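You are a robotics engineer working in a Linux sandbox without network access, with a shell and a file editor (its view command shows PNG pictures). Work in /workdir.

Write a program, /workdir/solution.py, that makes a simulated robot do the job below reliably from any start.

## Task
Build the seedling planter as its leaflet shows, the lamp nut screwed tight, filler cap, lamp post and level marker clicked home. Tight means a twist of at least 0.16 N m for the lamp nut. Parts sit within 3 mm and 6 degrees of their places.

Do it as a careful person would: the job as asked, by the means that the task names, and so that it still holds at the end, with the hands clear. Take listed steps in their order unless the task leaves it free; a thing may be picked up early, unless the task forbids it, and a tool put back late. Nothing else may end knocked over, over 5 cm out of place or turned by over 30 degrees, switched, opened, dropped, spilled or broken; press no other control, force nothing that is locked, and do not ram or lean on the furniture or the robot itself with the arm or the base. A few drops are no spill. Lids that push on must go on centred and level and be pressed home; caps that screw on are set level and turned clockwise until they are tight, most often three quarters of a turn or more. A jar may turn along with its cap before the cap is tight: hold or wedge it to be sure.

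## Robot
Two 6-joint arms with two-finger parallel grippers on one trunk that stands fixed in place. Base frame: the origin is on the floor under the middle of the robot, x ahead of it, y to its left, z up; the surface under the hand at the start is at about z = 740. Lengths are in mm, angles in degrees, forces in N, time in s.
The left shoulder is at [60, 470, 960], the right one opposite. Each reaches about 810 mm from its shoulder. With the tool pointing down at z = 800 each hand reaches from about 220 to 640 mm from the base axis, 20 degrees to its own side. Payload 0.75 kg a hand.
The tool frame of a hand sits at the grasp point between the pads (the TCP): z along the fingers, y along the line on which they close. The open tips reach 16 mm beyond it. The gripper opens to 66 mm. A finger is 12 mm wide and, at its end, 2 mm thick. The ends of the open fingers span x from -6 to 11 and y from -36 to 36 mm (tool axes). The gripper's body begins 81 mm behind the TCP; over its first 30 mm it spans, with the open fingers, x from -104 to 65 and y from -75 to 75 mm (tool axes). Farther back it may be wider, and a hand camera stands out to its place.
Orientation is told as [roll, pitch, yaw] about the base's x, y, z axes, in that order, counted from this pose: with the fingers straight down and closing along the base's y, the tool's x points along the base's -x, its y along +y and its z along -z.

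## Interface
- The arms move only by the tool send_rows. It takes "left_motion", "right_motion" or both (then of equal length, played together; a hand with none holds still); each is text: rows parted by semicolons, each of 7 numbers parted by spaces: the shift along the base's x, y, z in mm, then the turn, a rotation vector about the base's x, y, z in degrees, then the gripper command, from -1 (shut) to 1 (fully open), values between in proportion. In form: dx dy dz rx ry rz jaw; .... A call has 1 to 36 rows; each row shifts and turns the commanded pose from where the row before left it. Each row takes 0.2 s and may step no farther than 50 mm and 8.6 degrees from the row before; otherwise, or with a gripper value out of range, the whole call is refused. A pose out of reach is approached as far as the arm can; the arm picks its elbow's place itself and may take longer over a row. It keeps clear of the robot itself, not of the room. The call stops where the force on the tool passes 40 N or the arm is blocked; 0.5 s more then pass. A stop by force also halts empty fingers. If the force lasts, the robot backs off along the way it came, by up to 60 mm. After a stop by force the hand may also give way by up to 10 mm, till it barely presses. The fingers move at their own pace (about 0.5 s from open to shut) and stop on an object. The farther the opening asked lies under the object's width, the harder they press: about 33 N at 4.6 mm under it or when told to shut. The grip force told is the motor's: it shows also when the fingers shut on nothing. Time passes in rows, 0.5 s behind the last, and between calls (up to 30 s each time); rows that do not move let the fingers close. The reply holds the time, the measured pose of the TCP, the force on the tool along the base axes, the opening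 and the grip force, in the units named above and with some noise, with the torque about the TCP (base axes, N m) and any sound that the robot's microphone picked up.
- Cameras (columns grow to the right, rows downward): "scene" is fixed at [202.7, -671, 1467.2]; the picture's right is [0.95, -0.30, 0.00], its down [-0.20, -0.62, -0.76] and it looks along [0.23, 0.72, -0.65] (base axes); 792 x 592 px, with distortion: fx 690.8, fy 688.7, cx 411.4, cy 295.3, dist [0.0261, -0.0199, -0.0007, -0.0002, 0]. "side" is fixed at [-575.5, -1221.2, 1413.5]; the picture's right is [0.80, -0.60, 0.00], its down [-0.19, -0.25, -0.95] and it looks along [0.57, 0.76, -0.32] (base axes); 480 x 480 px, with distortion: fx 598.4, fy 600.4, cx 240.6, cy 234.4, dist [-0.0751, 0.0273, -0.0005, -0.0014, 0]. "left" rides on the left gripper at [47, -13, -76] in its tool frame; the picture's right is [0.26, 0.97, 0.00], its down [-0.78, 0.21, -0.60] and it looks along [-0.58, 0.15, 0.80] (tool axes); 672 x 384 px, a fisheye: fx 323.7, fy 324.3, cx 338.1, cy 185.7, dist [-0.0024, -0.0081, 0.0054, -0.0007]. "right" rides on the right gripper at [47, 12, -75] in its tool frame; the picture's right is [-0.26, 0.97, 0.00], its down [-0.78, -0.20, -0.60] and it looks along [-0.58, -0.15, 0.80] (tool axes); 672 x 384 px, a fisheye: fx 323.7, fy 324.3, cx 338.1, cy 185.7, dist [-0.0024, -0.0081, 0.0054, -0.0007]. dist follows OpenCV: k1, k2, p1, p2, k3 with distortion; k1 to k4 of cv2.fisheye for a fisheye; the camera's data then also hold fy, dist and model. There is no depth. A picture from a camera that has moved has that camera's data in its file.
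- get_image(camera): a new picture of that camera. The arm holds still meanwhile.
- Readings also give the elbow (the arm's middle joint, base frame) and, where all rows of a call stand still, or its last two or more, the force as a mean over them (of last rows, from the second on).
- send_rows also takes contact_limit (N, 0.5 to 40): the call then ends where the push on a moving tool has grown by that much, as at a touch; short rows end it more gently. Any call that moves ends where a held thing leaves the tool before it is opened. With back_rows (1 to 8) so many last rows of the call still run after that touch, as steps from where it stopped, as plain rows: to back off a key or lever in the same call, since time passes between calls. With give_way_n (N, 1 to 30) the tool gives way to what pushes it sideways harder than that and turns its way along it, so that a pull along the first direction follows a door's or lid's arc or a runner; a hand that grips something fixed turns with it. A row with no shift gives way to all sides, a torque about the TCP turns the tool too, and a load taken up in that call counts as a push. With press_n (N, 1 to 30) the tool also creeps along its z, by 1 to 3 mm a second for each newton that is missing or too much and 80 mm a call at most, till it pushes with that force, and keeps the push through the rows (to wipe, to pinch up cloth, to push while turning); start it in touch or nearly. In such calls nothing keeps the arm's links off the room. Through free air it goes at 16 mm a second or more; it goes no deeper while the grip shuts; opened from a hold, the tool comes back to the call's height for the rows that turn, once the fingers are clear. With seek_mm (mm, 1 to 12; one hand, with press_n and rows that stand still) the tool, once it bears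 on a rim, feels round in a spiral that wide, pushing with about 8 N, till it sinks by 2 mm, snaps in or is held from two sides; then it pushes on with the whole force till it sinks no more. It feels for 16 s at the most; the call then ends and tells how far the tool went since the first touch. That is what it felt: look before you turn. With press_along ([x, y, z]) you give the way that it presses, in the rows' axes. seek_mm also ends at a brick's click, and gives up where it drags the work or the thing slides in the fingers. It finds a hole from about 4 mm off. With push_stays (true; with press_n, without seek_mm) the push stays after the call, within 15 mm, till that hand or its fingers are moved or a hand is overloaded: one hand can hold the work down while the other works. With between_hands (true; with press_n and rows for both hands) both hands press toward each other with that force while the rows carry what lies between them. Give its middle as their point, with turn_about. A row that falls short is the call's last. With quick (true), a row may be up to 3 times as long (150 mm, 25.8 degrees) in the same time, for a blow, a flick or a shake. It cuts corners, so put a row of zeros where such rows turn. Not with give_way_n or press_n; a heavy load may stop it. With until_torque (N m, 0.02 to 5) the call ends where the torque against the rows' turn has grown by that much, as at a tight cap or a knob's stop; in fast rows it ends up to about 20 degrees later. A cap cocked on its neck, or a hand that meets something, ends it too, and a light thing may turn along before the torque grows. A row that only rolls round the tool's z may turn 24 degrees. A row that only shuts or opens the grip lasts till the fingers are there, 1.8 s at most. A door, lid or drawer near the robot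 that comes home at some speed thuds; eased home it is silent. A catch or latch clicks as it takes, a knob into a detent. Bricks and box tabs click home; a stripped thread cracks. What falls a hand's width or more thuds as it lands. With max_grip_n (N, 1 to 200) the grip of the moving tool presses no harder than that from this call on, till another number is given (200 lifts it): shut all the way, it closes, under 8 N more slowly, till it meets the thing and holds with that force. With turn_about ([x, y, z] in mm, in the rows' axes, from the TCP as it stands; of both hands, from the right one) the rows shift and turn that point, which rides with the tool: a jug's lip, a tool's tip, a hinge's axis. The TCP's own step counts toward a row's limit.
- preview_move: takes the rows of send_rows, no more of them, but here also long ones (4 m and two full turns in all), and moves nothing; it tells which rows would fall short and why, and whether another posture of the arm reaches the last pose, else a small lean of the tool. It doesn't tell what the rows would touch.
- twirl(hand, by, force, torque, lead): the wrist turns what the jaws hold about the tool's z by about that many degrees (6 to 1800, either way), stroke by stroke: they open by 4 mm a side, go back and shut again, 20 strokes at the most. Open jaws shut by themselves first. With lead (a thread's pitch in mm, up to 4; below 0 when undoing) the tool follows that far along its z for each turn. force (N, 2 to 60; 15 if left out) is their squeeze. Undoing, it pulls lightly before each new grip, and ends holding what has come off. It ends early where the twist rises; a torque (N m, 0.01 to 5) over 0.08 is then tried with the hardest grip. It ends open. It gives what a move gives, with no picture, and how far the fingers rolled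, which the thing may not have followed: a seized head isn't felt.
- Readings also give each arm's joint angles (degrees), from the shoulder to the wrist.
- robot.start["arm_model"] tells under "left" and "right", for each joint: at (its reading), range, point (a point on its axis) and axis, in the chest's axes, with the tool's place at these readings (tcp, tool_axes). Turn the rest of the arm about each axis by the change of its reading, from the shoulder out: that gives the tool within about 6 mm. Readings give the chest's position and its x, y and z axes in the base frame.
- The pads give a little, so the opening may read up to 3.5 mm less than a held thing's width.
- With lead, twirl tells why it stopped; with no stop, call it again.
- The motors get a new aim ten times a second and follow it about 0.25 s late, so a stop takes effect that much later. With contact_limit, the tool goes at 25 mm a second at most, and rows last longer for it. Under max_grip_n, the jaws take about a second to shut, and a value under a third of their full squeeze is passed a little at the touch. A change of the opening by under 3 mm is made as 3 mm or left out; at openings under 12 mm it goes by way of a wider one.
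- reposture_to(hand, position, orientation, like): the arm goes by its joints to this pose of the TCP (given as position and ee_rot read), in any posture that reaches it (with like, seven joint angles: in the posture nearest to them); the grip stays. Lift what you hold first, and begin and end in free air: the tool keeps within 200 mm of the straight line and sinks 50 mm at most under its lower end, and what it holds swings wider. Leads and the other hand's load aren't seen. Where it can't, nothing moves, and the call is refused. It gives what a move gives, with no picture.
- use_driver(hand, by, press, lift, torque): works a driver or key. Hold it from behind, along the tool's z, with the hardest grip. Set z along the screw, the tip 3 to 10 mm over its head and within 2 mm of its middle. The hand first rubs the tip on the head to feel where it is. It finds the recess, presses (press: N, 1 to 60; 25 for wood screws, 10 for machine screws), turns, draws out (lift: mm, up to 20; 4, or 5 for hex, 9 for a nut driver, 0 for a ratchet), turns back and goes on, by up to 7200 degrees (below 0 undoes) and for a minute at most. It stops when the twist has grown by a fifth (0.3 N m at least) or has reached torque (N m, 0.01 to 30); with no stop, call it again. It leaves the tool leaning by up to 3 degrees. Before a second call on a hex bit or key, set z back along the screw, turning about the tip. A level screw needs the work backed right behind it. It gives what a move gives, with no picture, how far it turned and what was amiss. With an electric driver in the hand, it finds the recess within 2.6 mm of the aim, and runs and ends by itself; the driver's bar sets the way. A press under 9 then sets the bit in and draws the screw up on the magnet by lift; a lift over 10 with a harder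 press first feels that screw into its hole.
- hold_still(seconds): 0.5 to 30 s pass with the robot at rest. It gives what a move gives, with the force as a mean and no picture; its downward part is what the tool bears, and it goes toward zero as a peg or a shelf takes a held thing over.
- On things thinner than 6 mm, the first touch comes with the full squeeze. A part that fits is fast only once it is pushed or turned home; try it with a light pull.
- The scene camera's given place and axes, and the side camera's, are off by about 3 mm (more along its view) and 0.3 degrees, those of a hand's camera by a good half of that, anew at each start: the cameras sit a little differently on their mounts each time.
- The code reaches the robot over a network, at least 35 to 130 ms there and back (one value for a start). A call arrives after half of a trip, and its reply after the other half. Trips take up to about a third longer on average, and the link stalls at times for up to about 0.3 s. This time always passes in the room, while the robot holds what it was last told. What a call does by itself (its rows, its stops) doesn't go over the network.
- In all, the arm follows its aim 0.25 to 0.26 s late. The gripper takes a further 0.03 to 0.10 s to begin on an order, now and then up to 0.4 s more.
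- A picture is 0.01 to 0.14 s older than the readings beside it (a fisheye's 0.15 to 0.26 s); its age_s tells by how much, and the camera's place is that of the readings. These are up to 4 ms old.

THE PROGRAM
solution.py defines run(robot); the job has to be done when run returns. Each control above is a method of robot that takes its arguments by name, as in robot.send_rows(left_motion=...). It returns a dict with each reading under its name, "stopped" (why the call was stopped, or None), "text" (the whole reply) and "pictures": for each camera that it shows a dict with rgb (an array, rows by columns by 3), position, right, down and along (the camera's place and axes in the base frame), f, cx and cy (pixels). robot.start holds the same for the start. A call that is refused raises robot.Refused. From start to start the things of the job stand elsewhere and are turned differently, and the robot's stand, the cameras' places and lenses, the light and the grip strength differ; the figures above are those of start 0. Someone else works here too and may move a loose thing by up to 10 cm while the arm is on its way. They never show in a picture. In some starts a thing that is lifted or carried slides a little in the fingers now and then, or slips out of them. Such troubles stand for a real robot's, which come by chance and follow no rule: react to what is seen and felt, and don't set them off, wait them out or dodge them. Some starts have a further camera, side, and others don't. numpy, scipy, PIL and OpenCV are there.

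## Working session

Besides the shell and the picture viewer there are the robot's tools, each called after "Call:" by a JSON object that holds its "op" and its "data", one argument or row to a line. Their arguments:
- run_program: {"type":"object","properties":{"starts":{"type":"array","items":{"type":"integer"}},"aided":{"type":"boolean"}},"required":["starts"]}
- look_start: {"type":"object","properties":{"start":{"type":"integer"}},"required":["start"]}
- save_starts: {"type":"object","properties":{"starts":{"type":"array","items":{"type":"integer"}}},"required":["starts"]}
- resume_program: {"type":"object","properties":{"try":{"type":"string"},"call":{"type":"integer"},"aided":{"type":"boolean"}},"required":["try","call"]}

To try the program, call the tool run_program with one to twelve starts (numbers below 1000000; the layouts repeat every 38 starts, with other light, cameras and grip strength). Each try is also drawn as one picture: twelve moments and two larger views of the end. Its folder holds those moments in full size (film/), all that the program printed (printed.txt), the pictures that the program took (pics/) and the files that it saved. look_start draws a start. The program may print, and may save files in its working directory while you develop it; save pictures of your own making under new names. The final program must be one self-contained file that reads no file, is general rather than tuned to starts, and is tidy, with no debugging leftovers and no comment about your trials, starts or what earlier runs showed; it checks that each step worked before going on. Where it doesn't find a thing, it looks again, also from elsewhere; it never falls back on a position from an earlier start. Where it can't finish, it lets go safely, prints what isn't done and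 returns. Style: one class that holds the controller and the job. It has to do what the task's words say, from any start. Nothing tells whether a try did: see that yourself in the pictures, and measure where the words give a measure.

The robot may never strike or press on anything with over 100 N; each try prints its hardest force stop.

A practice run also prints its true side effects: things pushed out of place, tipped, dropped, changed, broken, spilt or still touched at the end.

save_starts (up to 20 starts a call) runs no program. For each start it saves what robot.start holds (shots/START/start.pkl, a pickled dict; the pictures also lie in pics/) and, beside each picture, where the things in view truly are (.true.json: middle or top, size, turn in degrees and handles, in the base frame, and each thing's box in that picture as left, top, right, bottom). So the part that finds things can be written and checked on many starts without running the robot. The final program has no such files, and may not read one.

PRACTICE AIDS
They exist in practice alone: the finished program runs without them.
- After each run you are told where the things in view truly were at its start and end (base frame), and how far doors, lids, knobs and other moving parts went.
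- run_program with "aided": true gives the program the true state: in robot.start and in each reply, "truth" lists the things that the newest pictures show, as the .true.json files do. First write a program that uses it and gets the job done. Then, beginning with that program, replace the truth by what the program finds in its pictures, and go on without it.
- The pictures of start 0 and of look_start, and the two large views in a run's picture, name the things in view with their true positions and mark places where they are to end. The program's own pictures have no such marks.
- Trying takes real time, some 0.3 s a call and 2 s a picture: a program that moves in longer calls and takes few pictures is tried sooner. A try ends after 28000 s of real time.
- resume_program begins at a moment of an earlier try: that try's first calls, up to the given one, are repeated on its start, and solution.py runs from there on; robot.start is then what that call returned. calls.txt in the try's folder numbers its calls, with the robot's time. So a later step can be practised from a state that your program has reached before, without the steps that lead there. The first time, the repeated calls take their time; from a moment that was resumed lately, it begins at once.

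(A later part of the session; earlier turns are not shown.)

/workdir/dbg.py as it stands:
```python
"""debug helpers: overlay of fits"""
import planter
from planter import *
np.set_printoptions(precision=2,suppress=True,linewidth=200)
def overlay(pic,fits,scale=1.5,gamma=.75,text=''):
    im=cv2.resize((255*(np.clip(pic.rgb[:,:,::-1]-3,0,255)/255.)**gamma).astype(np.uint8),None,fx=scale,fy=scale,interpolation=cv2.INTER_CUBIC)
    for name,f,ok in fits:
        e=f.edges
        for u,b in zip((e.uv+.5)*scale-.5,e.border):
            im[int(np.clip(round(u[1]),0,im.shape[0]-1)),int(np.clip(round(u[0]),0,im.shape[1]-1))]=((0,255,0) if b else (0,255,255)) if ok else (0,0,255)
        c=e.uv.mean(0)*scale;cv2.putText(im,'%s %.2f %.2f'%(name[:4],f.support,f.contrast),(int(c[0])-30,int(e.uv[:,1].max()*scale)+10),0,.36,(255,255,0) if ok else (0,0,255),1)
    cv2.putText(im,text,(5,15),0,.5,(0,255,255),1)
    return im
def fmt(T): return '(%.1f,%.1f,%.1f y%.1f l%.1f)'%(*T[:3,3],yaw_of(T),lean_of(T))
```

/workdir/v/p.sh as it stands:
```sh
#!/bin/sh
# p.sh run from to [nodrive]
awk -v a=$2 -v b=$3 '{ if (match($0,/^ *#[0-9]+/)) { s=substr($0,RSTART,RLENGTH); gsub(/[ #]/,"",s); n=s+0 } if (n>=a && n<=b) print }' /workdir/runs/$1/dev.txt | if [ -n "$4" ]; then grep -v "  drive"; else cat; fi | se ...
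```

```bash
cd /workdir; cat src/3_models.py
```

```text
# ---------------------------------------------------------------- the kit

WORK_AREA = np.array([(190, -490), (860, 650)])
HOLES = [(x, -22) for x in (-105, -35, 35, 105)]
STEM, NECK, FENCE, SOCKET = (105, 30), (-105, 30), (-45, 28.2), (0, 78.2)


def on_side(foot, top):
    """The pose of a thing that lies on two points (radius, height) of its profile."""
    slope = math.atan2(top[0] - foot[0], top[1] - foot[1])
    return frame((-top[1] / 2, 0, foot[0] * math.cos(slope) - foot[1] * math.sin(slope)), turn((0, math.pi / 2 - slope, 0)))


def kind(parts, grips, fold=24, count=1, drop=0, sure=1.0, fallen=(), squeeze=200, holder=(), bulk=()):
    """A kind of part: it looks the same fold times in a turn, and a fit that scores sure is taken to be it.

    Its grips, the best first, are (pinch point, the tool's possible yaws, width); they press with no more than squeeze.
    It is let go drop above its seat. At first it stands in its holder, if it has one; later it may rest in other ways.
    """
    parked = frame(-parts[0].lo[2] * UP) if holder else STANDING
    return Bag(model=shape(*parts, bulk=bulk), standing=shape(*holder, *parts, bulk=bulk), grips=grips, fold=fold, count=count,
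               drop=drop, sure=sure, squeeze=squeeze, parked=parked, rests=[*fallen, *[parked] * len(holder)])


ANY, ALONG, ACROSS = range(0, 360, 15), (0, 180), (90, 270)
STANDING = np.eye(4)
HOLDER = block('wood', (21.7, 21.7), (0, 30))
KINDS = {
    'trough': kind([lathe('green', [(10.1, 0, 4.5), (10.7, 62, 2.4)], core=(134.1, 49.1)),
                    block('green', (17.7, 19.5), (0, 62), (0, 76.5)),
                    lathe(None, [(5.7, 6), (5.7, 62, 2.4)], core=(134.1, 49.1)), block(None, (8.3, 8.3), (20, 62), SOCKET),
                    block('black', (19.15, 15.1), (6, 12.5), FENCE), block(None, (17.95, 13.9), (6, 12.5), FENCE),
                    rod('black', 17.6, (6, 16), STEM), rod(None, 16.5, (6, 16), STEM)],
                   [((142.3, -10, 48), ACROSS, 6), ((-112, -57.3, 48), ALONG, 6), ((0, -57.3, 48), ALONG, 6)], fold=1, sure=1.1),
    'deck': kind([block('white', (145, 59.2), (7, 10.5)), block('white', (26, 6), (8, 33.5), (0, 19.8), 1.5),
                  rod('white', 13.3, (9, 22.7), NECK), rod(None, 10.2, (7, 22.7), NECK), rod(None, 5.2, (7, 10.5), STEM),
                  *[rod(None, 17.4, (7, 10.5), at) for at in HOLES]], [((0, 19.8, 20), ALONG, 12)], fold=1, sure=1.1),
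    'head': kind([block('white', (11, 40), (0, 18.3), (0, -50)), block('white', (13.9, 13.9), (0, 22.3)),
                  block(None, (8.3, 8.3), (0, 22.3)), block('white', (124.8, 23), (0, 18.3), (0, -100), 3.8)],
                 [((0, 0, 11), [270], 28), ((0, 0, 11), [90], 28)], fold=1, sure=1.1),
    'post': kind([block('steel', (7.95, 7.95), (5, 175)), block('black', (11.6, 11.6), (149.7, 155)),
                  rod('steel', 2.7, (174, 189), bevel=0.5)], [((0, 0, 166), ALONG + ACROSS, 16)], fold=4, sure=0.85,
                 fallen=[on_side((7.95, 5), (11.6, 149.7))], holder=[HOLDER]),
    'pump': kind([block('black', (17, 13), (0, 24.6), bevel=1.5), rod('blue', 6.9, (24.6, 50), bevel=1)],
                 [((0, 0, 18), ACROSS, 34), ((0, 0, 18), ALONG, 26), ((0, 0, 37), ANY, 14)], fold=2,
                 fallen=[on_side((17, 0), (17, 25)), on_side((13, 0), (13, 25)) @ upright(0, 0, 0, 90)]),
    'pot': kind([lathe('black', [(14, 0), (17.2, 32)]), rod('black', 20.1, (32, 41), bevel=0.3),
                 lathe(None, [(12, 3), (14.7, 41)])], [((0, 0, 37), ANY, 40)], count=4, drop=4,
                fallen=[on_side((14, 0), (20.1, 32))]),
    'plug': kind([lathe('brown', [(11.5, 0), (14.6, 50)])], [((0, 0, 43), ANY, 29)], count=4, drop=5,
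                 fallen=[on_side((11.5, 0), (14.6, 50))], bulk=[rod('green', 9, (50, 61))]),
    'dome': kind([lathe('clear', [(23, 0), (21.6, 41, 8.5)])], [((0, 0, z), ANY, 45) for z in (24, 29, 33)], count=4,
                 sure=0.6, squeeze=10, fallen=[on_side((23, 0), (21.9, 33))]),
    'float': kind([rod('white', 15, (0, 18.5), bevel=1), lathe('white', [(4.05, 18.5), (4.05, 83), (2.7, 85)])],
                  [((0, 0, 34), ANY, 8), ((0, 0, 60), ANY, 8)],
                  fallen=[on_side((15, 0), (15, 18)), on_side((15, 18), (4, 83))]),
    'cap': kind([rod('blue', 16.4, (0, 15.7), bevel=1)], [((0, 0, 9.5), ANY, 33)]),
    'nut': kind([lathe('black', [(14.7, 0, 2), (14.7, 16.5, 0.5)])], [((0, 0, 9.5), ANY, 29)], sure=0.85),
    'marker': kind([lathe('red', [(8, 0), (8, 11), (5, 15)])], [((0, 0, 8), ANY, 16)], fallen=[on_side((8, 0), (8, 11))]),
}
ELBOW_ROOM = shape(rod('black', 90, (0, 50)))
LEAFLET = kind([block('white', (150, 212), (-4, 1), (150, 0))], [], fold=1, sure=0.8)
LEAFLET_SLOPE = frame(R=turn((0, -60 * DEGREE, 0)))
# Kept clear of: the robot's stand, the wall, and the strip of the table that begins to the right of the kit.
SURROUNDINGS = [obstacle(shape(block('black', half, (0, height))), upright(*at))
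                for at, half, height in (((23, 0), (160, 700), 95), ((550, 760), (500, 100), 600))]
STRIP = shape(block('black', (400, 200), (0, 45), (600, -245)))
WORKPLACES = [upright(x, y, yaw=180) for x, y in ((392, 20), (392, 8), (384, 32), (376, 44), (370, 56))]
PINCH = np.array([4, 0, 11.0])
TILTS = (0, 10, -10, 20, -20, 30, -30, 38, -38, 45, -45, 52, -52)


def fitting(parent, seat, entry, reach=0, lean=0, slack=2, force=0, shake=0, play=(3, 5), tilts=TILTS, pinch=PINCH):
    """How a part goes in: its seat on its parent, how high above it they first meet, and the push that clicks it home.

    It enters leaning by so many degrees, with slack between its leading side and the wall there. That side is reach
    from its axis, below 0 where it goes over a peg. It is shaken down with that force, and may then seem off its seat
    by play (mm, degrees). The tool holds it at its point pinch, by one of the tilts.
    """
    return Bag(parent=parent, seat=frame(seat), entry=entry, reach=reach, lean=lean * DEGREE, slack=slack * bool(lean),
               force=force, shake=shake, play=np.multiply(play, (1, DEGREE)), tilts=tilts, pinch=pinch)


# The leaflet's steps, in its order.
FITTINGS = {
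    'pump': [fitting('trough', (*FENCE, 6), 6.5, 21, 7)],
    'float': [fitting('trough', (*STEM, 6), 10, 15, 7)],
    'deck': [fitting('trough', (0, 0, 56), 28, shake=2, play=(3, 1.4))],
    'marker': [fitting('deck', (*STEM, 26.5), 8.5, force=22)],
    'cap': [fitting('deck', (*NECK, 11), 11.7, -16, 7, force=22)],
    'pot': [fitting('deck', (*at, -21.5), 32) for at in HOLES[::-1]],
    'plug': [fitting('deck', (*at, -19.5), 39) for at in HOLES[::-1]],
    'dome': [fitting('deck', (*at, 10.5), 9, -23, 6, play=(4.5, 8)) for at in HOLES[::-1]],
    'post': [fitting('trough', (*SOCKET, 26.5), 30.5, 11, 8, 4, force=22, tilts=(0, -38, -45, -52))],
    'head': [fitting('post', (0, 0, 155), 20, -11, 8, 3)],
    'nut': [fitting('post', (0, 0, 182.6), 7.4, tilts=(0,), pinch=np.array([1, 0, 11.0]))],
}
BENEATH = {'plug': 'pot', 'dome': 'plug'}
# Ways to move a thing on the table; the second, by the very fingertips, is for one at the end of the arm's reach.
SHIFTS = [fitting(None, (0, 0, 0), 24, tilts=TILTS + (48, -48, 55, -55)),
          fitting(None, (0, 0, 0), 24, tilts=(48, -48, 52, -52, 55, -55, 58), pinch=PINCH + 7 * UP)]
STROKE, TIGHT = 148 * DEGREE, 0.3
EASY = 6


def towed(start, point, marks):
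    """The poses that the trough slides through as a point of it is drawn from mark to mark."""
    route = [start]
    for mark in marks:
        at = apply(route[-1], point)[:2]
        arm, step = at - route[-1][:2, 3], mark - at
        T = upright(0, 0, yaw=yaw_of(route[-1]) + (arm[0] * step[1] - arm[1] * step[0]) / (125 ** 2 + arm @ arm) / DEGREE)
        route.append(frame(np.r_[mark - apply(T, point)[:2], 0]) @ T)
    return route


# ---------------------------------------------------------------- an arm

UPPER_ARM, FOREARM, WRIST = np.array([59.6, 0, 300]), 300.0, 199.8
FLANGE = np.array([[0, 0, 1], [0, 1, 0], [-1, 0, 0.0]])
LIMITS = np.array([(-160, -98, -64, -168, 8, -170), (160, 69.2, 82, 168, 120, 170)]) * DEGREE
OVERRUN = np.array([10, 2, 2, 5, 3, 4.5]) * DEGREE
COMPLIANCE = np.array([0.27, 0.43, 0.3, 2.0, 0.9, 1.0]) * DEGREE / 1000
FRICTION = np.array([0.13, 1.1, 0.5, 0.2, 0.22, 0.18]) * DEGREE
LOCAL_LAG = np.array([0.04, 0.12, 0.12, 0.08, 0.1, 0.06]) * DEGREE


def forward(shoulder, q):
    """The tool's pose at the joint angles q, and a point on each joint's axis with its direction."""
    upper = turn((0, 0, q[0])) @ turn((0, q[1], 0))
    fore = upper @ turn((0, q[2], 0)) @ turn((q[3], 0, 0))
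    hand = fore @ turn((0, q[4], 0)) @ turn((q[5], 0, 0))
    elbow = shoulder + upper @ UPPER_ARM
    wrist = elbow + FOREARM * fore[:, 0]
    return (frame(wrist + WRIST * hand[:, 0], hand @ FLANGE), np.array([shoulder, shoulder, elbow, wrist, wrist, wrist]),
            np.array([UP, upper[:, 1], upper[:, 1], fore[:, 0], fore[:, 1], hand[:, 0]]))


def backward(shoulder, tool):
    """The joint angles of a tool's pose, elbow up; a stretched arm if it is out of reach."""
    x, y, z = tool[:3, 3] - WRIST * tool[:3, 2] - shoulder
    span, upper = math.hypot(x, y, z), math.hypot(*UPPER_ARM)
    bend = math.acos(max(-1, min(1, (span ** 2 - upper ** 2 - FOREARM ** 2) / (2 * upper * FOREARM))))
    rise = math.atan2(z, math.hypot(x, y)) + math.atan2(FOREARM * math.sin(bend), upper + FOREARM * math.cos(bend))
    crank, swing = math.atan2(UPPER_ARM[2], UPPER_ARM[0]), math.atan2(y, x)
    M = turn((0, rise - bend, 0)) @ turn((0, 0, -swing)) @ tool[:3, :3] @ FLANGE.T
    return np.array([swing, crank - rise, bend - crank, math.atan2(M[1, 0], -M[2, 0]),
                     math.acos(max(-1, min(1, M[0, 0]))), math.atan2(M[0, 1], M[0, 2])])


def torques(points, axes, at, force):
    """The joints' torques (N mm) from a force at a point of the tool."""
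    return (axes * np.cross(at - points, force)).sum(1)


def weight_on_joints(shoulder, q):
    """About what the arm's own weight puts on each joint, in N m."""
    tool, points, axes = forward(shoulder, q)
    masses = [(tool[:3, 3] - 110 * tool[:3, 2], 6), (points[3], 3), (points[2], 2)]
    return sum(torques(points, axes, at, -0.008 * UP) * (np.arange(6) < joints) for at, joints in masses)


def lattice(x, y, z, radius):
    """Balls of a radius at all combinations of these coordinates."""
    return np.array([(*p, radius) for p in itertools.product(x, y, z)], float)


def hand_balls(opening):
    """Balls (x, y, z, radius) in the tool's frame that stand for the hand with its cameras."""
    finger = [lattice(np.linspace(*x, 3), y, [z], radius) for x, y, z, radius in (
        ((-1, 9), (0, 2.4), 16, 0), ((-4, 10.5), (0.8, 5.7), 8, 0.5), ((-7, 12), (1.6, 9), 0, 1),
        ((-11, 15), (2.6, 13), -10, 1), ((-15, 18), (3.5, 17), -20, 1.5), ((-21, 22), (6, 15, 23.5), -35, 2),
        ((-26, 30), (8, 17, 25), -50, 3), ((-20, 20), (30, 40), -59, 4))]
    finger = np.vstack(finger) + [0, opening / 2, 0, 0]
    return np.vstack([finger, finger * [1, -1, 1, 1], lattice((-18, 0, 18), np.linspace(-71, 71, 11), [-89], 8),
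                      lattice((28, 45, 62), (-18, 0, 18), (-75, -90), 10),
                      lattice((-35, -55, -75, -96), (-15, 15), (-108, -134), 12),
                      lattice([0], [0], (-125, -150, -175, -200), 42)])


def grasp(point, yaw, tilt, pinch=PINCH):
    """The tool's pose in a thing's frame when it pinches that point."""
    return frame(point) @ pointing(yaw, tilt) @ frame(-pinch)


def swung(base, angle):
    """A held thing's pose in the tool's frame, once it has swung between the fingertips by so many degrees."""
    return frame(PINCH, turn((0, angle * DEGREE, 0))) @ frame(-PINCH) @ base


def points_of(model, pose, radius=0):
    """Some points of a model's edges and flanks at a pose, as balls."""
    P = np.vstack([model.P, model.flanks[:, [0, 1, 3]]])
    P = apply(pose, P[::len(P) // 200 + 1])
    return np.c_[P, np.full(len(P), radius)]


def lifted(T, rise):
    return frame((0, 0, rise)) @ T


def backed(tool, way):
    """A tool's pose drawn back; a tilted one turns a little steeper, so that the wrist stays bent at full reach."""
    return frame(apply(tool, -way * UP), turn(np.cross(UP, tool[:3, 2]) * way / 500) @ tool[:3, :3])


def lifting(thing, start):
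    """The poses that a thing is lifted through. A lying post would swing in the fingers, so it is first raised on its foot."""
    poses = [start]
    if thing.name == 'post' and lean_of(start) > 45:
        foot, axis = np.r_[start[:2, 3] + 5 * start[:2, 2], TABLE], unit(np.cross(start[:3, 2], UP))
        poses = [frame(foot, turn(axis * angle * DEGREE)) @ frame(-foot) @ start for angle in range(0, 73, 18)]
    return poses[1:] + [lifted(poses[-1], 45 if start[2, 3] > TABLE + 3 else 38 if thing.name == 'post' else 22)]


def awkwardness(tool):
    """A cost for a tilted tool, and for a camera that looks at the fingertips from low down."""
    sight = tool[:3, :3] @ unit(PINCH - MOUNT[:3, 3] * [1, 0, 1])
    return ((180 - lean_of(tool)) / 35) ** 2 + (max(math.acos(-sight[2]) / DEGREE - 42, 0) / 20) ** 2


def straight(start, goal):
    way = difference(start, goal)
    return [start @ nudge(way * share) for share in np.linspace(0, 1, int(norm(way[:3]) / 12) + 2)]


def paced(shoulder, path, fastest=42):
    """The rows along a path of joint angles: slow at both ends, and within a row's limits between."""
    tools = [forward(shoulder, q)[0] for q in path]
    steps = np.array([difference(a, b) for a, b in zip(tools, tools[1:])])
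    way = np.r_[0, np.cumsum(np.maximum(norm(steps[:, :3]), 310 * norm(steps[:, 3:])) + 1e-6)]
    marks = [0]
    while marks[-1] < way[-1]:
        marks.append(marks[-1] + min(fastest, 10 + 0.8 * marks[-1], 2.5 + 0.5 * (way[-1] - marks[-1])))
    return np.array([np.interp(marks[1:], way, joint) for joint in path.T]).T


HOVER, STAGE, PICK_SPARE, PLACE_SPARE = 50, 17, 18, 9
# What the arm's error model leaves over, and the least error of a fit.
LOCAL_ERROR = np.array([0.6, 0.6, 0.6, 0.12 * DEGREE, 0.12 * DEGREE, 0.12 * DEGREE])
FIT_ERROR = np.array([0.15, 0.15, 0.2, 0.15 * DEGREE, 0.15 * DEGREE, 0.1 * DEGREE])
SURVEY = [[(450, 90), (570, 70), (540, 280), (690, 430), (430, 450)],
          [(450, -40), (570, -30), (540, -210), (690, -320), (420, -330)]]
SEARCH_SPOTS = np.array([(x, y) for y in (60, 260, 480, -140, -340) for x in (340, 520, 700)])
# Nothing is set down by the narrow gap between the robot's stand and the trough's workplace.
PARKING_SPOTS = np.array([(x, y) for x in range(262, 600, 20) for y in range(-420, 560, 20) if x > 290 or abs(y) > 130])
```

```bash
cd /workdir; cat v/t50.py; cat v/replay.py; cat v/mkres.sh; ls runs/043_start106 runs/043_start106/ov | head -80; W=220 v/p.sh 043_start106 112 131 1
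```

```text
"""can small parts be picked right by the stand?"""
import sys;sys.path.insert(0,'/workdir')
from v.dry import *
def go(a):
    name,gap=a
    b=Dry(3,False);tr=b.the('trough');b.put(tr,None,WORKPLACES[0],[0]*6)
    b.put(b.the('deck'),tr,frame((0,0,56)),[0]*6)
    for t in b.things:
        if t.name in('pump','float','cap','marker','nut') and t.name!=name: t.base=None
    t=b.the(name);r=t.model.hi[0];out=[]
    for y in(-420,-340,-260,-180,-120,-60,0,60,140,220,300,380,460):
        b.put(t,None,upright(183+r+gap,y)@t.kind.parked,[0]*6,t.kind.parked)
        c,how=b.easiest_shift(t);w=b.plan(t,b.pose(t),b.pose(t),how)
        out.append('%4.0f/%-3.0f'%(c,(180-lean_of(w.grasp)) if c<np.inf else 0))
    return '%-7s gap %2d '%(name,gap)+' '.join(out)
if __name__=='__main__':
    import multiprocessing as mp
    for r in mp.Pool(2).imap(go,[(n,g) for n in('marker','cap','nut','pump','float','pot','plug','dome','post') for g in(5,15,30)]): print(r,flush=True)
"""offline re-look: usage run call... ; uses saved state before/after"""
import sys;sys.path.insert(0,'/workdir')
from devrun import *
import glob
from PIL import Image
class Fake:
    def __init__(s,run):
        s.run=run;s.log={l['n']:l for l in pickle.load(open(run+'/log.pkl','rb'))};s.n=0
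        files=sorted([f for f in glob.glob(run+'/pics/*.png') if 'left' in f or 'right' in f],key=lambda f:int(os.path.basename(f).split('_')[0]))
        calls=[n for n in sorted(s.log) if s.log[n]['name']=='get_image' and s.log[n]['kw']['camera'] in('left','right')]
        s.files=dict(zip(calls,files[-len(calls):]))
    def get_image(s,camera):
        l=s.log[s.n];p=dict(l['pic'][camera]);assert camera in s.files[s.n]
        p['rgb']=np.array(Image.open(s.files[s.n]).convert('RGB'));return {'pictures':{camera:p}}
def restore(run,n,fake=None):
    c=load('%s/ov/%03d.pkl'%(run,n));b=Dev.__new__(Dev);b.__dict__.update(c['state']);b.robot=fake or Fake(run);b.robot.n=n
    for t in b.things: t.__dict__.setdefault('sightings',1);t.__dict__.setdefault('hints',[])
    h=[h for h in b.hands if h.name==c['h']][0];b.photograph(h)
    return b,h
def zoom(pic,uv,size=360,gain=1.5,extra=None,pad=.65):
    c=(uv.min(0)+uv.max(0))/2;h=np.ptp(uv,axis=0).max()*pad;k=size/2/h
    im=cv2.warpAffine((255*np.clip(pic.rgb[:,:,::-1]/255*gain,0,1)**.8).astype(np.uint8),np.array([[k,0,size/2-k*c[0]],[0,k,size/2-k*c[1]]]),(size,size),flags=cv2.INTER_CUBIC)
    for u in (uv-c)*k+size/2: cv2.circle(im,(int(round(u[0])),int(round(u[1]))),1,(0,0,255),-1)
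    if extra is not None:
        for u in (extra-c)*k+size/2: cv2.circle(im,(int(round(u[0])),int(round(u[1]))),1,(0,255,0),-1)
    return im
#!/bin/sh
# mkres.sh run ck nsteps : writes a resuming solution.py
cat > /workdir/solution.py <<EOT
import sys;sys.path.insert(0,'/workdir')
from devrun import *
def run(robot):
    out=sys.stdout;sys.stdout=open('dev.txt','w')
    try:
        b=begin(robot,'/workdir/runs/$1/ck_$2.pkl')
        def go():
            for st in b.resume()[:$3]: b.insist(*st)
            print('The steps are done')
        guard(b,go)
    finally:
        sys.stdout.close();sys.stdout=out
        print(''.join(l[:100] for l in open('dev.txt') if l.startswith(('Trouble','The ','Not done','Traceback')))[-500:])
EOT
runs/043_start106:
calls.txt
ck_000.pkl
ck_026.pkl
ck_028.pkl
ck_112.pkl
ck_130.pkl
dev.txt
film
film.png
log.pkl
ov
pics
printed.txt
solution.py

runs/043_start106/ov:
002.jpg
002.pkl
004.jpg
004.pkl
007.jpg
007.pkl
009.jpg
009.pkl
011.jpg
011.pkl
013.jpg
013.pkl
015.jpg
015.pkl
018.jpg
018.pkl
020.jpg
020.pkl
022.jpg
022.pkl
024.jpg
024.pkl
026.jpg
026.pkl
030.jpg
030.pkl
038.jpg
038.pkl
040.jpg
040.pkl
045.jpg
045.pkl
051.jpg
051.pkl
053.jpg
053.pkl
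058.jpg
058.pkl
064.jpg
064.pkl
066.jpg
066.pkl
072.jpg
072.pkl
079.jpg
079.pkl
081.jpg
081.pkl
086.jpg
086.pkl
097.jpg
097.pkl
100.jpg
100.pkl
112.jpg
112.pkl
114.jpg
114.pkl
123.jpg
123.pkl
126.jpg
126.pkl
128.jpg
#112 look l trough[0.95/0.92/189] d=[2.3 3. -0.2 0. -0. -1.1]
#112 CHECKPOINT fit_in pump t=194 real 310
#112 PICK pump (261.8,160.3,740.0 y86.2 l0.0) left cost 0.5 tilt 10 [-52. 30. 19. -9. 49. -43.]
#114 look l pump[0.92/0.80/104] d=[0.1 -0.2 0. -0. -0. 0.4]
#121 grip 0 gap 32.8 F 33.1
#123 look l pump[0.99/0.63/82] d=[-0.1 0. 1.5 -0.5 0. 0.2]
 #124 send_rows STOP stopped in row 6 (left hand): the held thing left the tool; the commanded pose is now the measured one []
#124 miss pump [178.2 -154.4 -5.8 -0. -0. -90.5]
Trouble: the pump slipped out.
#126 look l !pump[0.00/0.00/103] d=[0. 0. 0. 0. 0. 0.]
#128 look l pump[0.83/0.82/101] d=[114.2 -37.7 13.1 3.7 125.6 125.6] +pump(309,268)[0.83/0.82/101]
Trouble: no way to carry the pump.
Trouble: no way to carry the pump.
Trouble: no way to carry the pump.
Trouble: no way to carry the pump.
Trouble: no way to carry the pump.
Not done: fit the pump, fit the float, fit the deck, fit the marker, fit the cap, fit the pot, fit the pot, fit the pot, fit the pot, fit the plug, fit the plug, fit the plug, fit the plug, fit the dome, fit the dome, fi
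#130 CHECKPOINT end t=246 real 392
trough(396.0,24.4,739.8 y178.1 l0.0); deck(491.2,276.9,739.6 y-7.7 l0.1); head(494.8,-301.7,740.2 y172.4 l0.1); post(683.0,-299.1,740.0 y-1.0 l0.2); pump(309.4,267.8,753.1 y-95.8 l90.0); pot(604.4,399.2,739.8 y-0.0 l0.1)
left off [-0.07 0.36 -0.32 -0.79 -0.98 1.69] sag [0. -0.02 0. 0.06 -0.13 0.] shift [-3.41 4.12 0.52] lag [-0.08 -0.18 -0.05 -0.58 -0.33 -0.3 0.12 0.92 0.39 0.07 0.12 0.12]
right off [0.24 0.74 -0.89 -2.27 2.25 -4.29] sag [0. -0.03 0. 0.16 0.13 0.] shift [-0.75 3.6 0.04] lag [-0.08 -0.16 -0.06 -0.48 -0.24 -0.3 0.15 1.23 0.29 0.11 0.21 0.2]
```

View /workdir/runs/043_start106/ov/128.jpg

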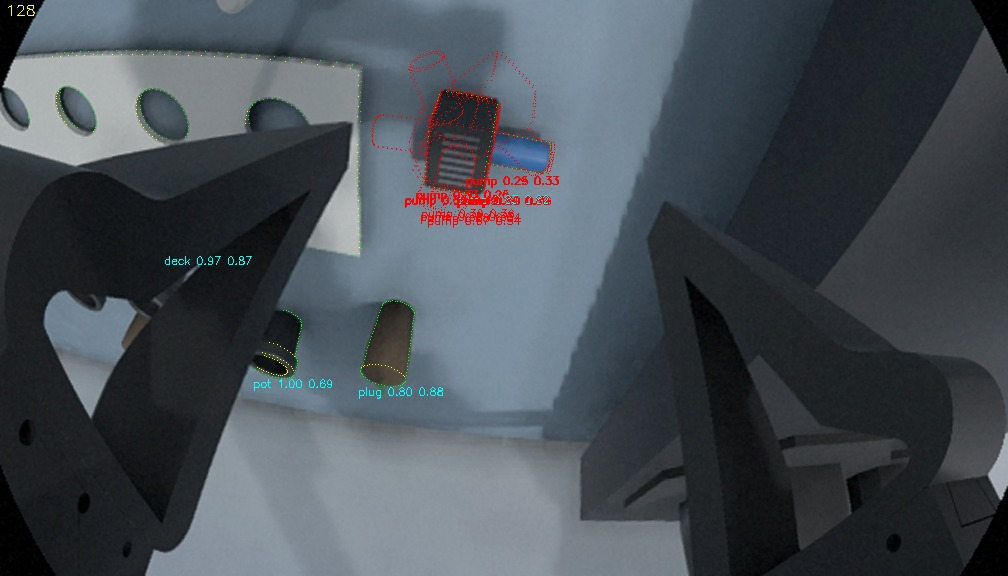

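```bash
cd /workdir; cat v/dry.py; cat devrun.py
```

```text
"""kinematic dry run: dry.py [-v] layouts..."""
import sys;sys.path.insert(0,'/workdir')
from dbg import *
import pickle,time,traceback,os
PO=pickle.load(open('/workdir/v/poses.pkl','rb'))
LEAF={0:(724,150),1:(724,70),2:(730,40),3:(741,68),6:(722,30),10:(720,-5),13:(717,42),14:(712,-35),15:(730,-15),17:(741,38),18:(731,55),22:(726,38),30:(718,-22),33:(730,55)}
def layout(k):
    P=dict(PO[k]);P['post']=[upright(686,-296 if k else -194)]
    if 'nut' in P and P['nut'][0][1,3]>0: del P['nut']
    for n in('cap','nut'):
        j=k
        while n not in P:
            j=(j+1)%38;c=PO[j].get(n)
            if c and c[0][1,3]<200 and min(distance(KINDS[m].model.parts,apply(inverse(T),c[0][:3,3]+[0,0,9])[None])[0] for m in P for T in P[m])>45: P[n]=c
    return P
class R:
    def __init__(s,st): s.start=st
class Dry(Builder):
    def __init__(s,k,v):
        super().__init__(R(pickle.load(open('/workdir/shots/%d/start.pkl'%k,'rb'))));s.v=v;s.t=0;s.pics=0;s.notes=[];s.worst=99;s.parks=0
        for n,Ts in layout(k).items():
            for t,T in zip(s.all(n),Ts): s.put(t,None,T,[0]*6)
        s.floor=0;tr=s.pose(s.the('trough'));s.fixtures.append(obstacle(LEAFLET.model,upright(*LEAF.get(k,(tr[0,3]+140,tr[1,3])))@LEAFLET_SLOPE))
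        s.fixtures.append(obstacle(shape(HOLDER), s.pose(s.the('post'))))
        s.workplace=max(WORKPLACES, key=lambda pose: min(s.trough_room(pose), 20))
        for h,o in zip(s.hands,(2.5,2.5)): s.x[h.slot.start+4]=o*DEGREE
        if os.environ.get('E'):
            for h in s.hands: i=h.slot.start;s.x[i+1]=0;s.x[i+3]=-3*DEGREE;s.x[i+4]=0;s.x[i+12]=-float(os.environ['E']);s.x[i+14]=1.5
    def survey(s): pass
    def find_all(s): pass
    def send(s,h,aims,*a,**k): s.t+=.2*len(aims)+.6;return True
    def roll(s,h,a,**k):
        if k and getattr(s,'turned',0)>38: a=h.q[5]
        s.t+=.2*abs(a-h.q[5])/.35+1;s.turned=getattr(s,'turned',0)+max(a-h.q[5],0);h.q=np.r_[h.q[:5],a];h.twist=.35*(s.turned>38)
    def drive(s,h,path,free=True,**k):
        s.t+=.2*len(path)+1;h.q=np.array(path[-1])
        if min(q[4] for q in path)<5*DEGREE or max(q[1] for q in path)>69.8*DEGREE or max(abs(q[5]) for q in path)>178*DEGREE: s.notes.append('LIMIT')
        return True
    def bear(s,h,st): return super().bear(h,[(p,0*f,r) for p,f,r in st])
    def grip(s,h,o,*a): h.opening=o;h.gap=max(o,getattr(s,'w',0)-1);s.t+=1.2
    def look(s,h,*w,**k):
        s.pics+=1
        for t in w:
            t.seen=True
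            if t.name=='nut' and t.done: t.base=frame((0,0,178))
        return True
    def push(s,h,*a): s.t+=3;s.snaps=1
    def insist(s,f,*a): return f(*a)
    def set_down(s,h,*a): s.notes[-1]+='P';return super().set_down(h,*a)
    def pick(s,t,w):
        s.w=w.width;T=s.pose(t)@w.grasp;tilt=(180-lean_of(w.grasp))*np.sign(-w.grasp[2,0])
        if s.v: print('PICK',t.name,fmt(s.pose(t)),w.hand.name,'cost %.1f tilt %.0f'%(w.cost,tilt),(s.joints(w.hand,T)/DEGREE).round(0))
        s.notes.append('%s%s%.0f/%.0f'%(t.name[:3],w.hand.name[0].upper(),w.cost,tilt));return super().pick(t,w)
    def let_go(s,h,o):
        if s.v and h.held: print('   drop',fmt(s.pose(h.held)),(h.q/DEGREE).round(0))
        return super().let_go(h,o)
    def job(s):
        s.fetch_trough()
        for n,fs in FITTINGS.items():
            for k in range(len(fs)): s.fit_in(n,k)
        s.tighten();s.withdraw()
def one(a):
    k,v=a;b=Dry(k,v);t=time.time()
    try: b.job()
    except Exception as e:
        b.notes.append('\n   FAIL '+(repr(e) if isinstance(e,Trouble) and not v else traceback.format_exc()))
    return '%d t=%d pics=%d cpu=%.0f %s'%(k,b.t,b.pics,time.time()-t,' '.join(n for n in b.notes if v or not n.endswith(('0/0','0/10','0/-10'))))
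if __name__=='__main__':
    v='-v' in sys.argv;ks=[int(a) for a in sys.argv[1:] if a!='-v'] or range(38)
    import multiprocessing as mp
    for r in (map if v else mp.Pool(2).imap)(one,[(k,v) for k in ks]): print(r,flush=True)
"""dev wrapper: logs, overlays, checkpoints"""
import sys,os,json,pickle,time,traceback,importlib
sys.path.insert(0,'/workdir')
from dbg import *
class Rob:
    def __init__(s,robot,n=0): s.r=robot;s.start=robot.start;s.n=n;s.log=[];s.last=robot.start;s.Refused=robot.Refused;s.truth=robot.start.get('truth')
    def __getattr__(s,name):
        f=getattr(s.r,name)
        def g(**kw):
            t=time.time();r=f(**kw);s.n+=1
            if 'time_s' in r: s.last=r
            if r.get('truth'): s.truth=r['truth']
            s.log.append(dict(n=s.n,name=name,kw=kw,r={k:v for k,v in r.items() if k!='pictures'},dt=time.time()-t,pic={c:{k:v for k,v in p.items() if k!='rgb'} for c,p in r.get('pictures',{}).items()}))
            extra=[l for l in r.get('text','').split('\n') if l and not l.startswith(('time_s','left_','right_','chest','stops so far','stopped in row')) and 'joints allow' not in l] if name!='get_image' else []
            if r.get('stopped') or extra: print('   #%d'%s.n,name,'STOP' if r.get('stopped') else '',r.get('stopped') or '',extra)
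            return r
        return g
D6=np.array([1,1,1,DEGREE,DEGREE,DEGREE])
class Dev(Builder):
    verbose=2;depth=0
    def say(s,*a): print('#%d'%s.robot.n,*a,flush=True)
    def photograph(s,h): s.pic=super().photograph(h);s.fits=[];return s.pic
    def match(s,pic,h,t,*a):
        f=super().match(pic,h,t,*a)
        if f: s.fits.append([t.name,f,False]);f.t=t
        return f
    def absorb(s,h,t,f):
        for e in s.fits:
            if e[1] is f: e[2]=True
        super().absorb(h,t,f)
    def look(s,h,*w,**k):
        was={id(t):s.pose(t) for t in w if t.base is not None};known=[t.known for t in s.things]
        ok=super().look(h,*w,**k);os.makedirs('ov',exist_ok=True)
        fits=[e for e in s.fits if e[2] or e[1].support>.45 or e[0] in [t.name for t in w]]
        cv2.imwrite('ov/%03d.jpg'%s.robot.n,overlay(s.pic,fits,text=str(s.robot.n)),[cv2.IMWRITE_JPEG_QUALITY,92])
        q={}
        for n,f,o in s.fits:
            if o or id(f.t) not in q: q[id(f.t)]='%.2f/%.2f/%d'%(f.support,f.contrast,f.count)
        s.say(' look',h.name[0],' '.join('%s%s[%s] d=%s'%('' if t.seen else '!',t.name,q.get(id(t),''),(difference(was[id(t)],s.pose(t))/D6).round(1) if id(t) in was and t.base is not None else '') for t in w),
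              *[('+' if t.known else 'LOST ')+t.name+('(%.0f,%.0f)[%s]'%(*s.pose(t)[:2,3],q.get(id(t),''))) for t,k in zip(s.things,known) if k!=t.known])
        s.dump('ov/%03d.pkl'%s.robot.n,h=h.name)
        return ok
    def drive(s,h,path,free=True,**k):
        q0=h.q;r=super().drive(h,path,free,**k)
        e=forward(h.shoulder,h.q)[0][:3,3]-forward(h.shoulder,path[-1])[0][:3,3]
        if s.verbose>1: s.say('   drive',h.name[0],len(path),'mv',((path[-1]-q0)/DEGREE).round(1),'err',((h.q-path[-1])/DEGREE).round(2),'tcp',e.round(1),'' if free else 'C F%s gap %s'%(s.F,h.gap))
        return r
    def grip(s,h,o,*a): super().grip(h,o,*a);s.say(' grip %.0f'%o,'gap',h.gap,'F',s.robot.last[h.name+'_grip_force'])
    def roll(s,h,a,**k): super().roll(h,a,**k);s.say('   roll to %.0f at %.1f twist %.2f gap %.1f z %.1f'%(a/DEGREE,h.q[5]/DEGREE,h.twist,h.gap,s.pose(h)[2,3]),h.stopped or '')
    def pick(s,t,w):
        T=s.pose(t)@w.grasp;s.say('PICK',t.name,fmt(s.pose(t)),w.hand.name,'cost %.1f tilt %.0f'%(w.cost,180-lean_of(T)),(s.joints(w.hand,T)/DEGREE).round(0));return super().pick(t,w)
    def find(s,t,*a):
        try: return super().find(t,*a)
        except Trouble as e:
            if 'not to be found' in str(e): raise RuntimeError(str(e))
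            raise
    def set_down(s,h,seat): s.say('SET DOWN',h.held.name,fmt(seat));return super().set_down(h,seat)
    def miss(s,t,p,seat):
        m=super().miss(t,p,seat);s.say(' miss',t.name,(m/D6).round(1));return m
    def send(s,h,aims,*a,**k):
        try: return super().send(h,aims,*a,**k)
        finally:
            s.F=s.robot.last[h.name+'_contact_force'];s.Tq=s.robot.last[h.name+'_ft_torque']
    def insist(s,step,*a):
        if step.__name__!='rest': s.checkpoint('%s %s'%(step.__name__,a[0] if a else ''))
        return super().insist(step,*a)
    def dump(s,path,**k):
        class P(pickle.Pickler):
            def persistent_id(p,o): return 'grain' if isinstance(o,np.ndarray) and o.ndim==3 and o.shape[0]>300 else NAMED.get(id(o))
        P(open(path,'wb')).dump(dict(n=s.robot.n,state={k:v for k,v in s.__dict__.items() if k not in('robot','pic','fits')},**k))
    def checkpoint(s,tag):
        s.dump('ck_%03d.pkl'%s.robot.n,tag=tag);s.say('CHECKPOINT',tag,'t=%.0f'%s.robot.last['time_s'],'real %.0f'%(time.time()-T0))
    def show(s):
        print('; '.join(t.name+fmt(s.pose(t)) for t in s.things if t.base is not None))
        for h in s.hands: x=s.x[h.slot];print(h.name,'off',x[:6]/DEGREE,'sag',x[6:12]/DEGREE,'shift',x[12:15],'lag',(h.lag[:12]/DEGREE).round(2))
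    def resume(s):
        steps=[(s.fetch_trough,)]*(not s.the('pump').done)
        for n,fs in FITTINGS.items(): steps+=[(s.fit_in,n,k) for k in range(sum(t.done for t in s.all(n)),len(fs))]
        return steps+[(s.tighten,)]
OBJ={**{'k:'+n:k for n,k in KINDS.items()},**{'m:'+n:k.model for n,k in KINDS.items()},**{'s:'+n:k.standing for n,k in KINDS.items()},'bare':KINDS['post'].model,'holder':shape(HOLDER),'leaf':LEAFLET.model,'standing':STANDING,'grain':np.zeros((384,672,2),np.float32)}
NAMED={id(o):n for n,o in OBJ.items()}
def load(path):
    class U(pickle.Unpickler):
        def persistent_load(u,n): return OBJ[n]
    return U(open(path,'rb')).load()
T0=time.time()
def begin(robot,ck=None,cls=Dev):
    if ck is None: return cls(Rob(robot))
    c=load(ck);b=cls.__new__(cls);b.__dict__.update(c['state']);b.robot=Rob(robot,c['n'])
    for t in b.things: t.model=t.kind.standing if t.parent is None and t.rest is STANDING else t.kind.model
    for h in b.hands: h.__dict__.setdefault('astray',0)
    return b
def guard(b,f):
    try: f()
    except Exception: traceback.print_exc(file=sys.stdout)
    finally:
        b.checkpoint('end');b.show();pickle.dump(b.robot.log,open('log.pkl','wb'))
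```

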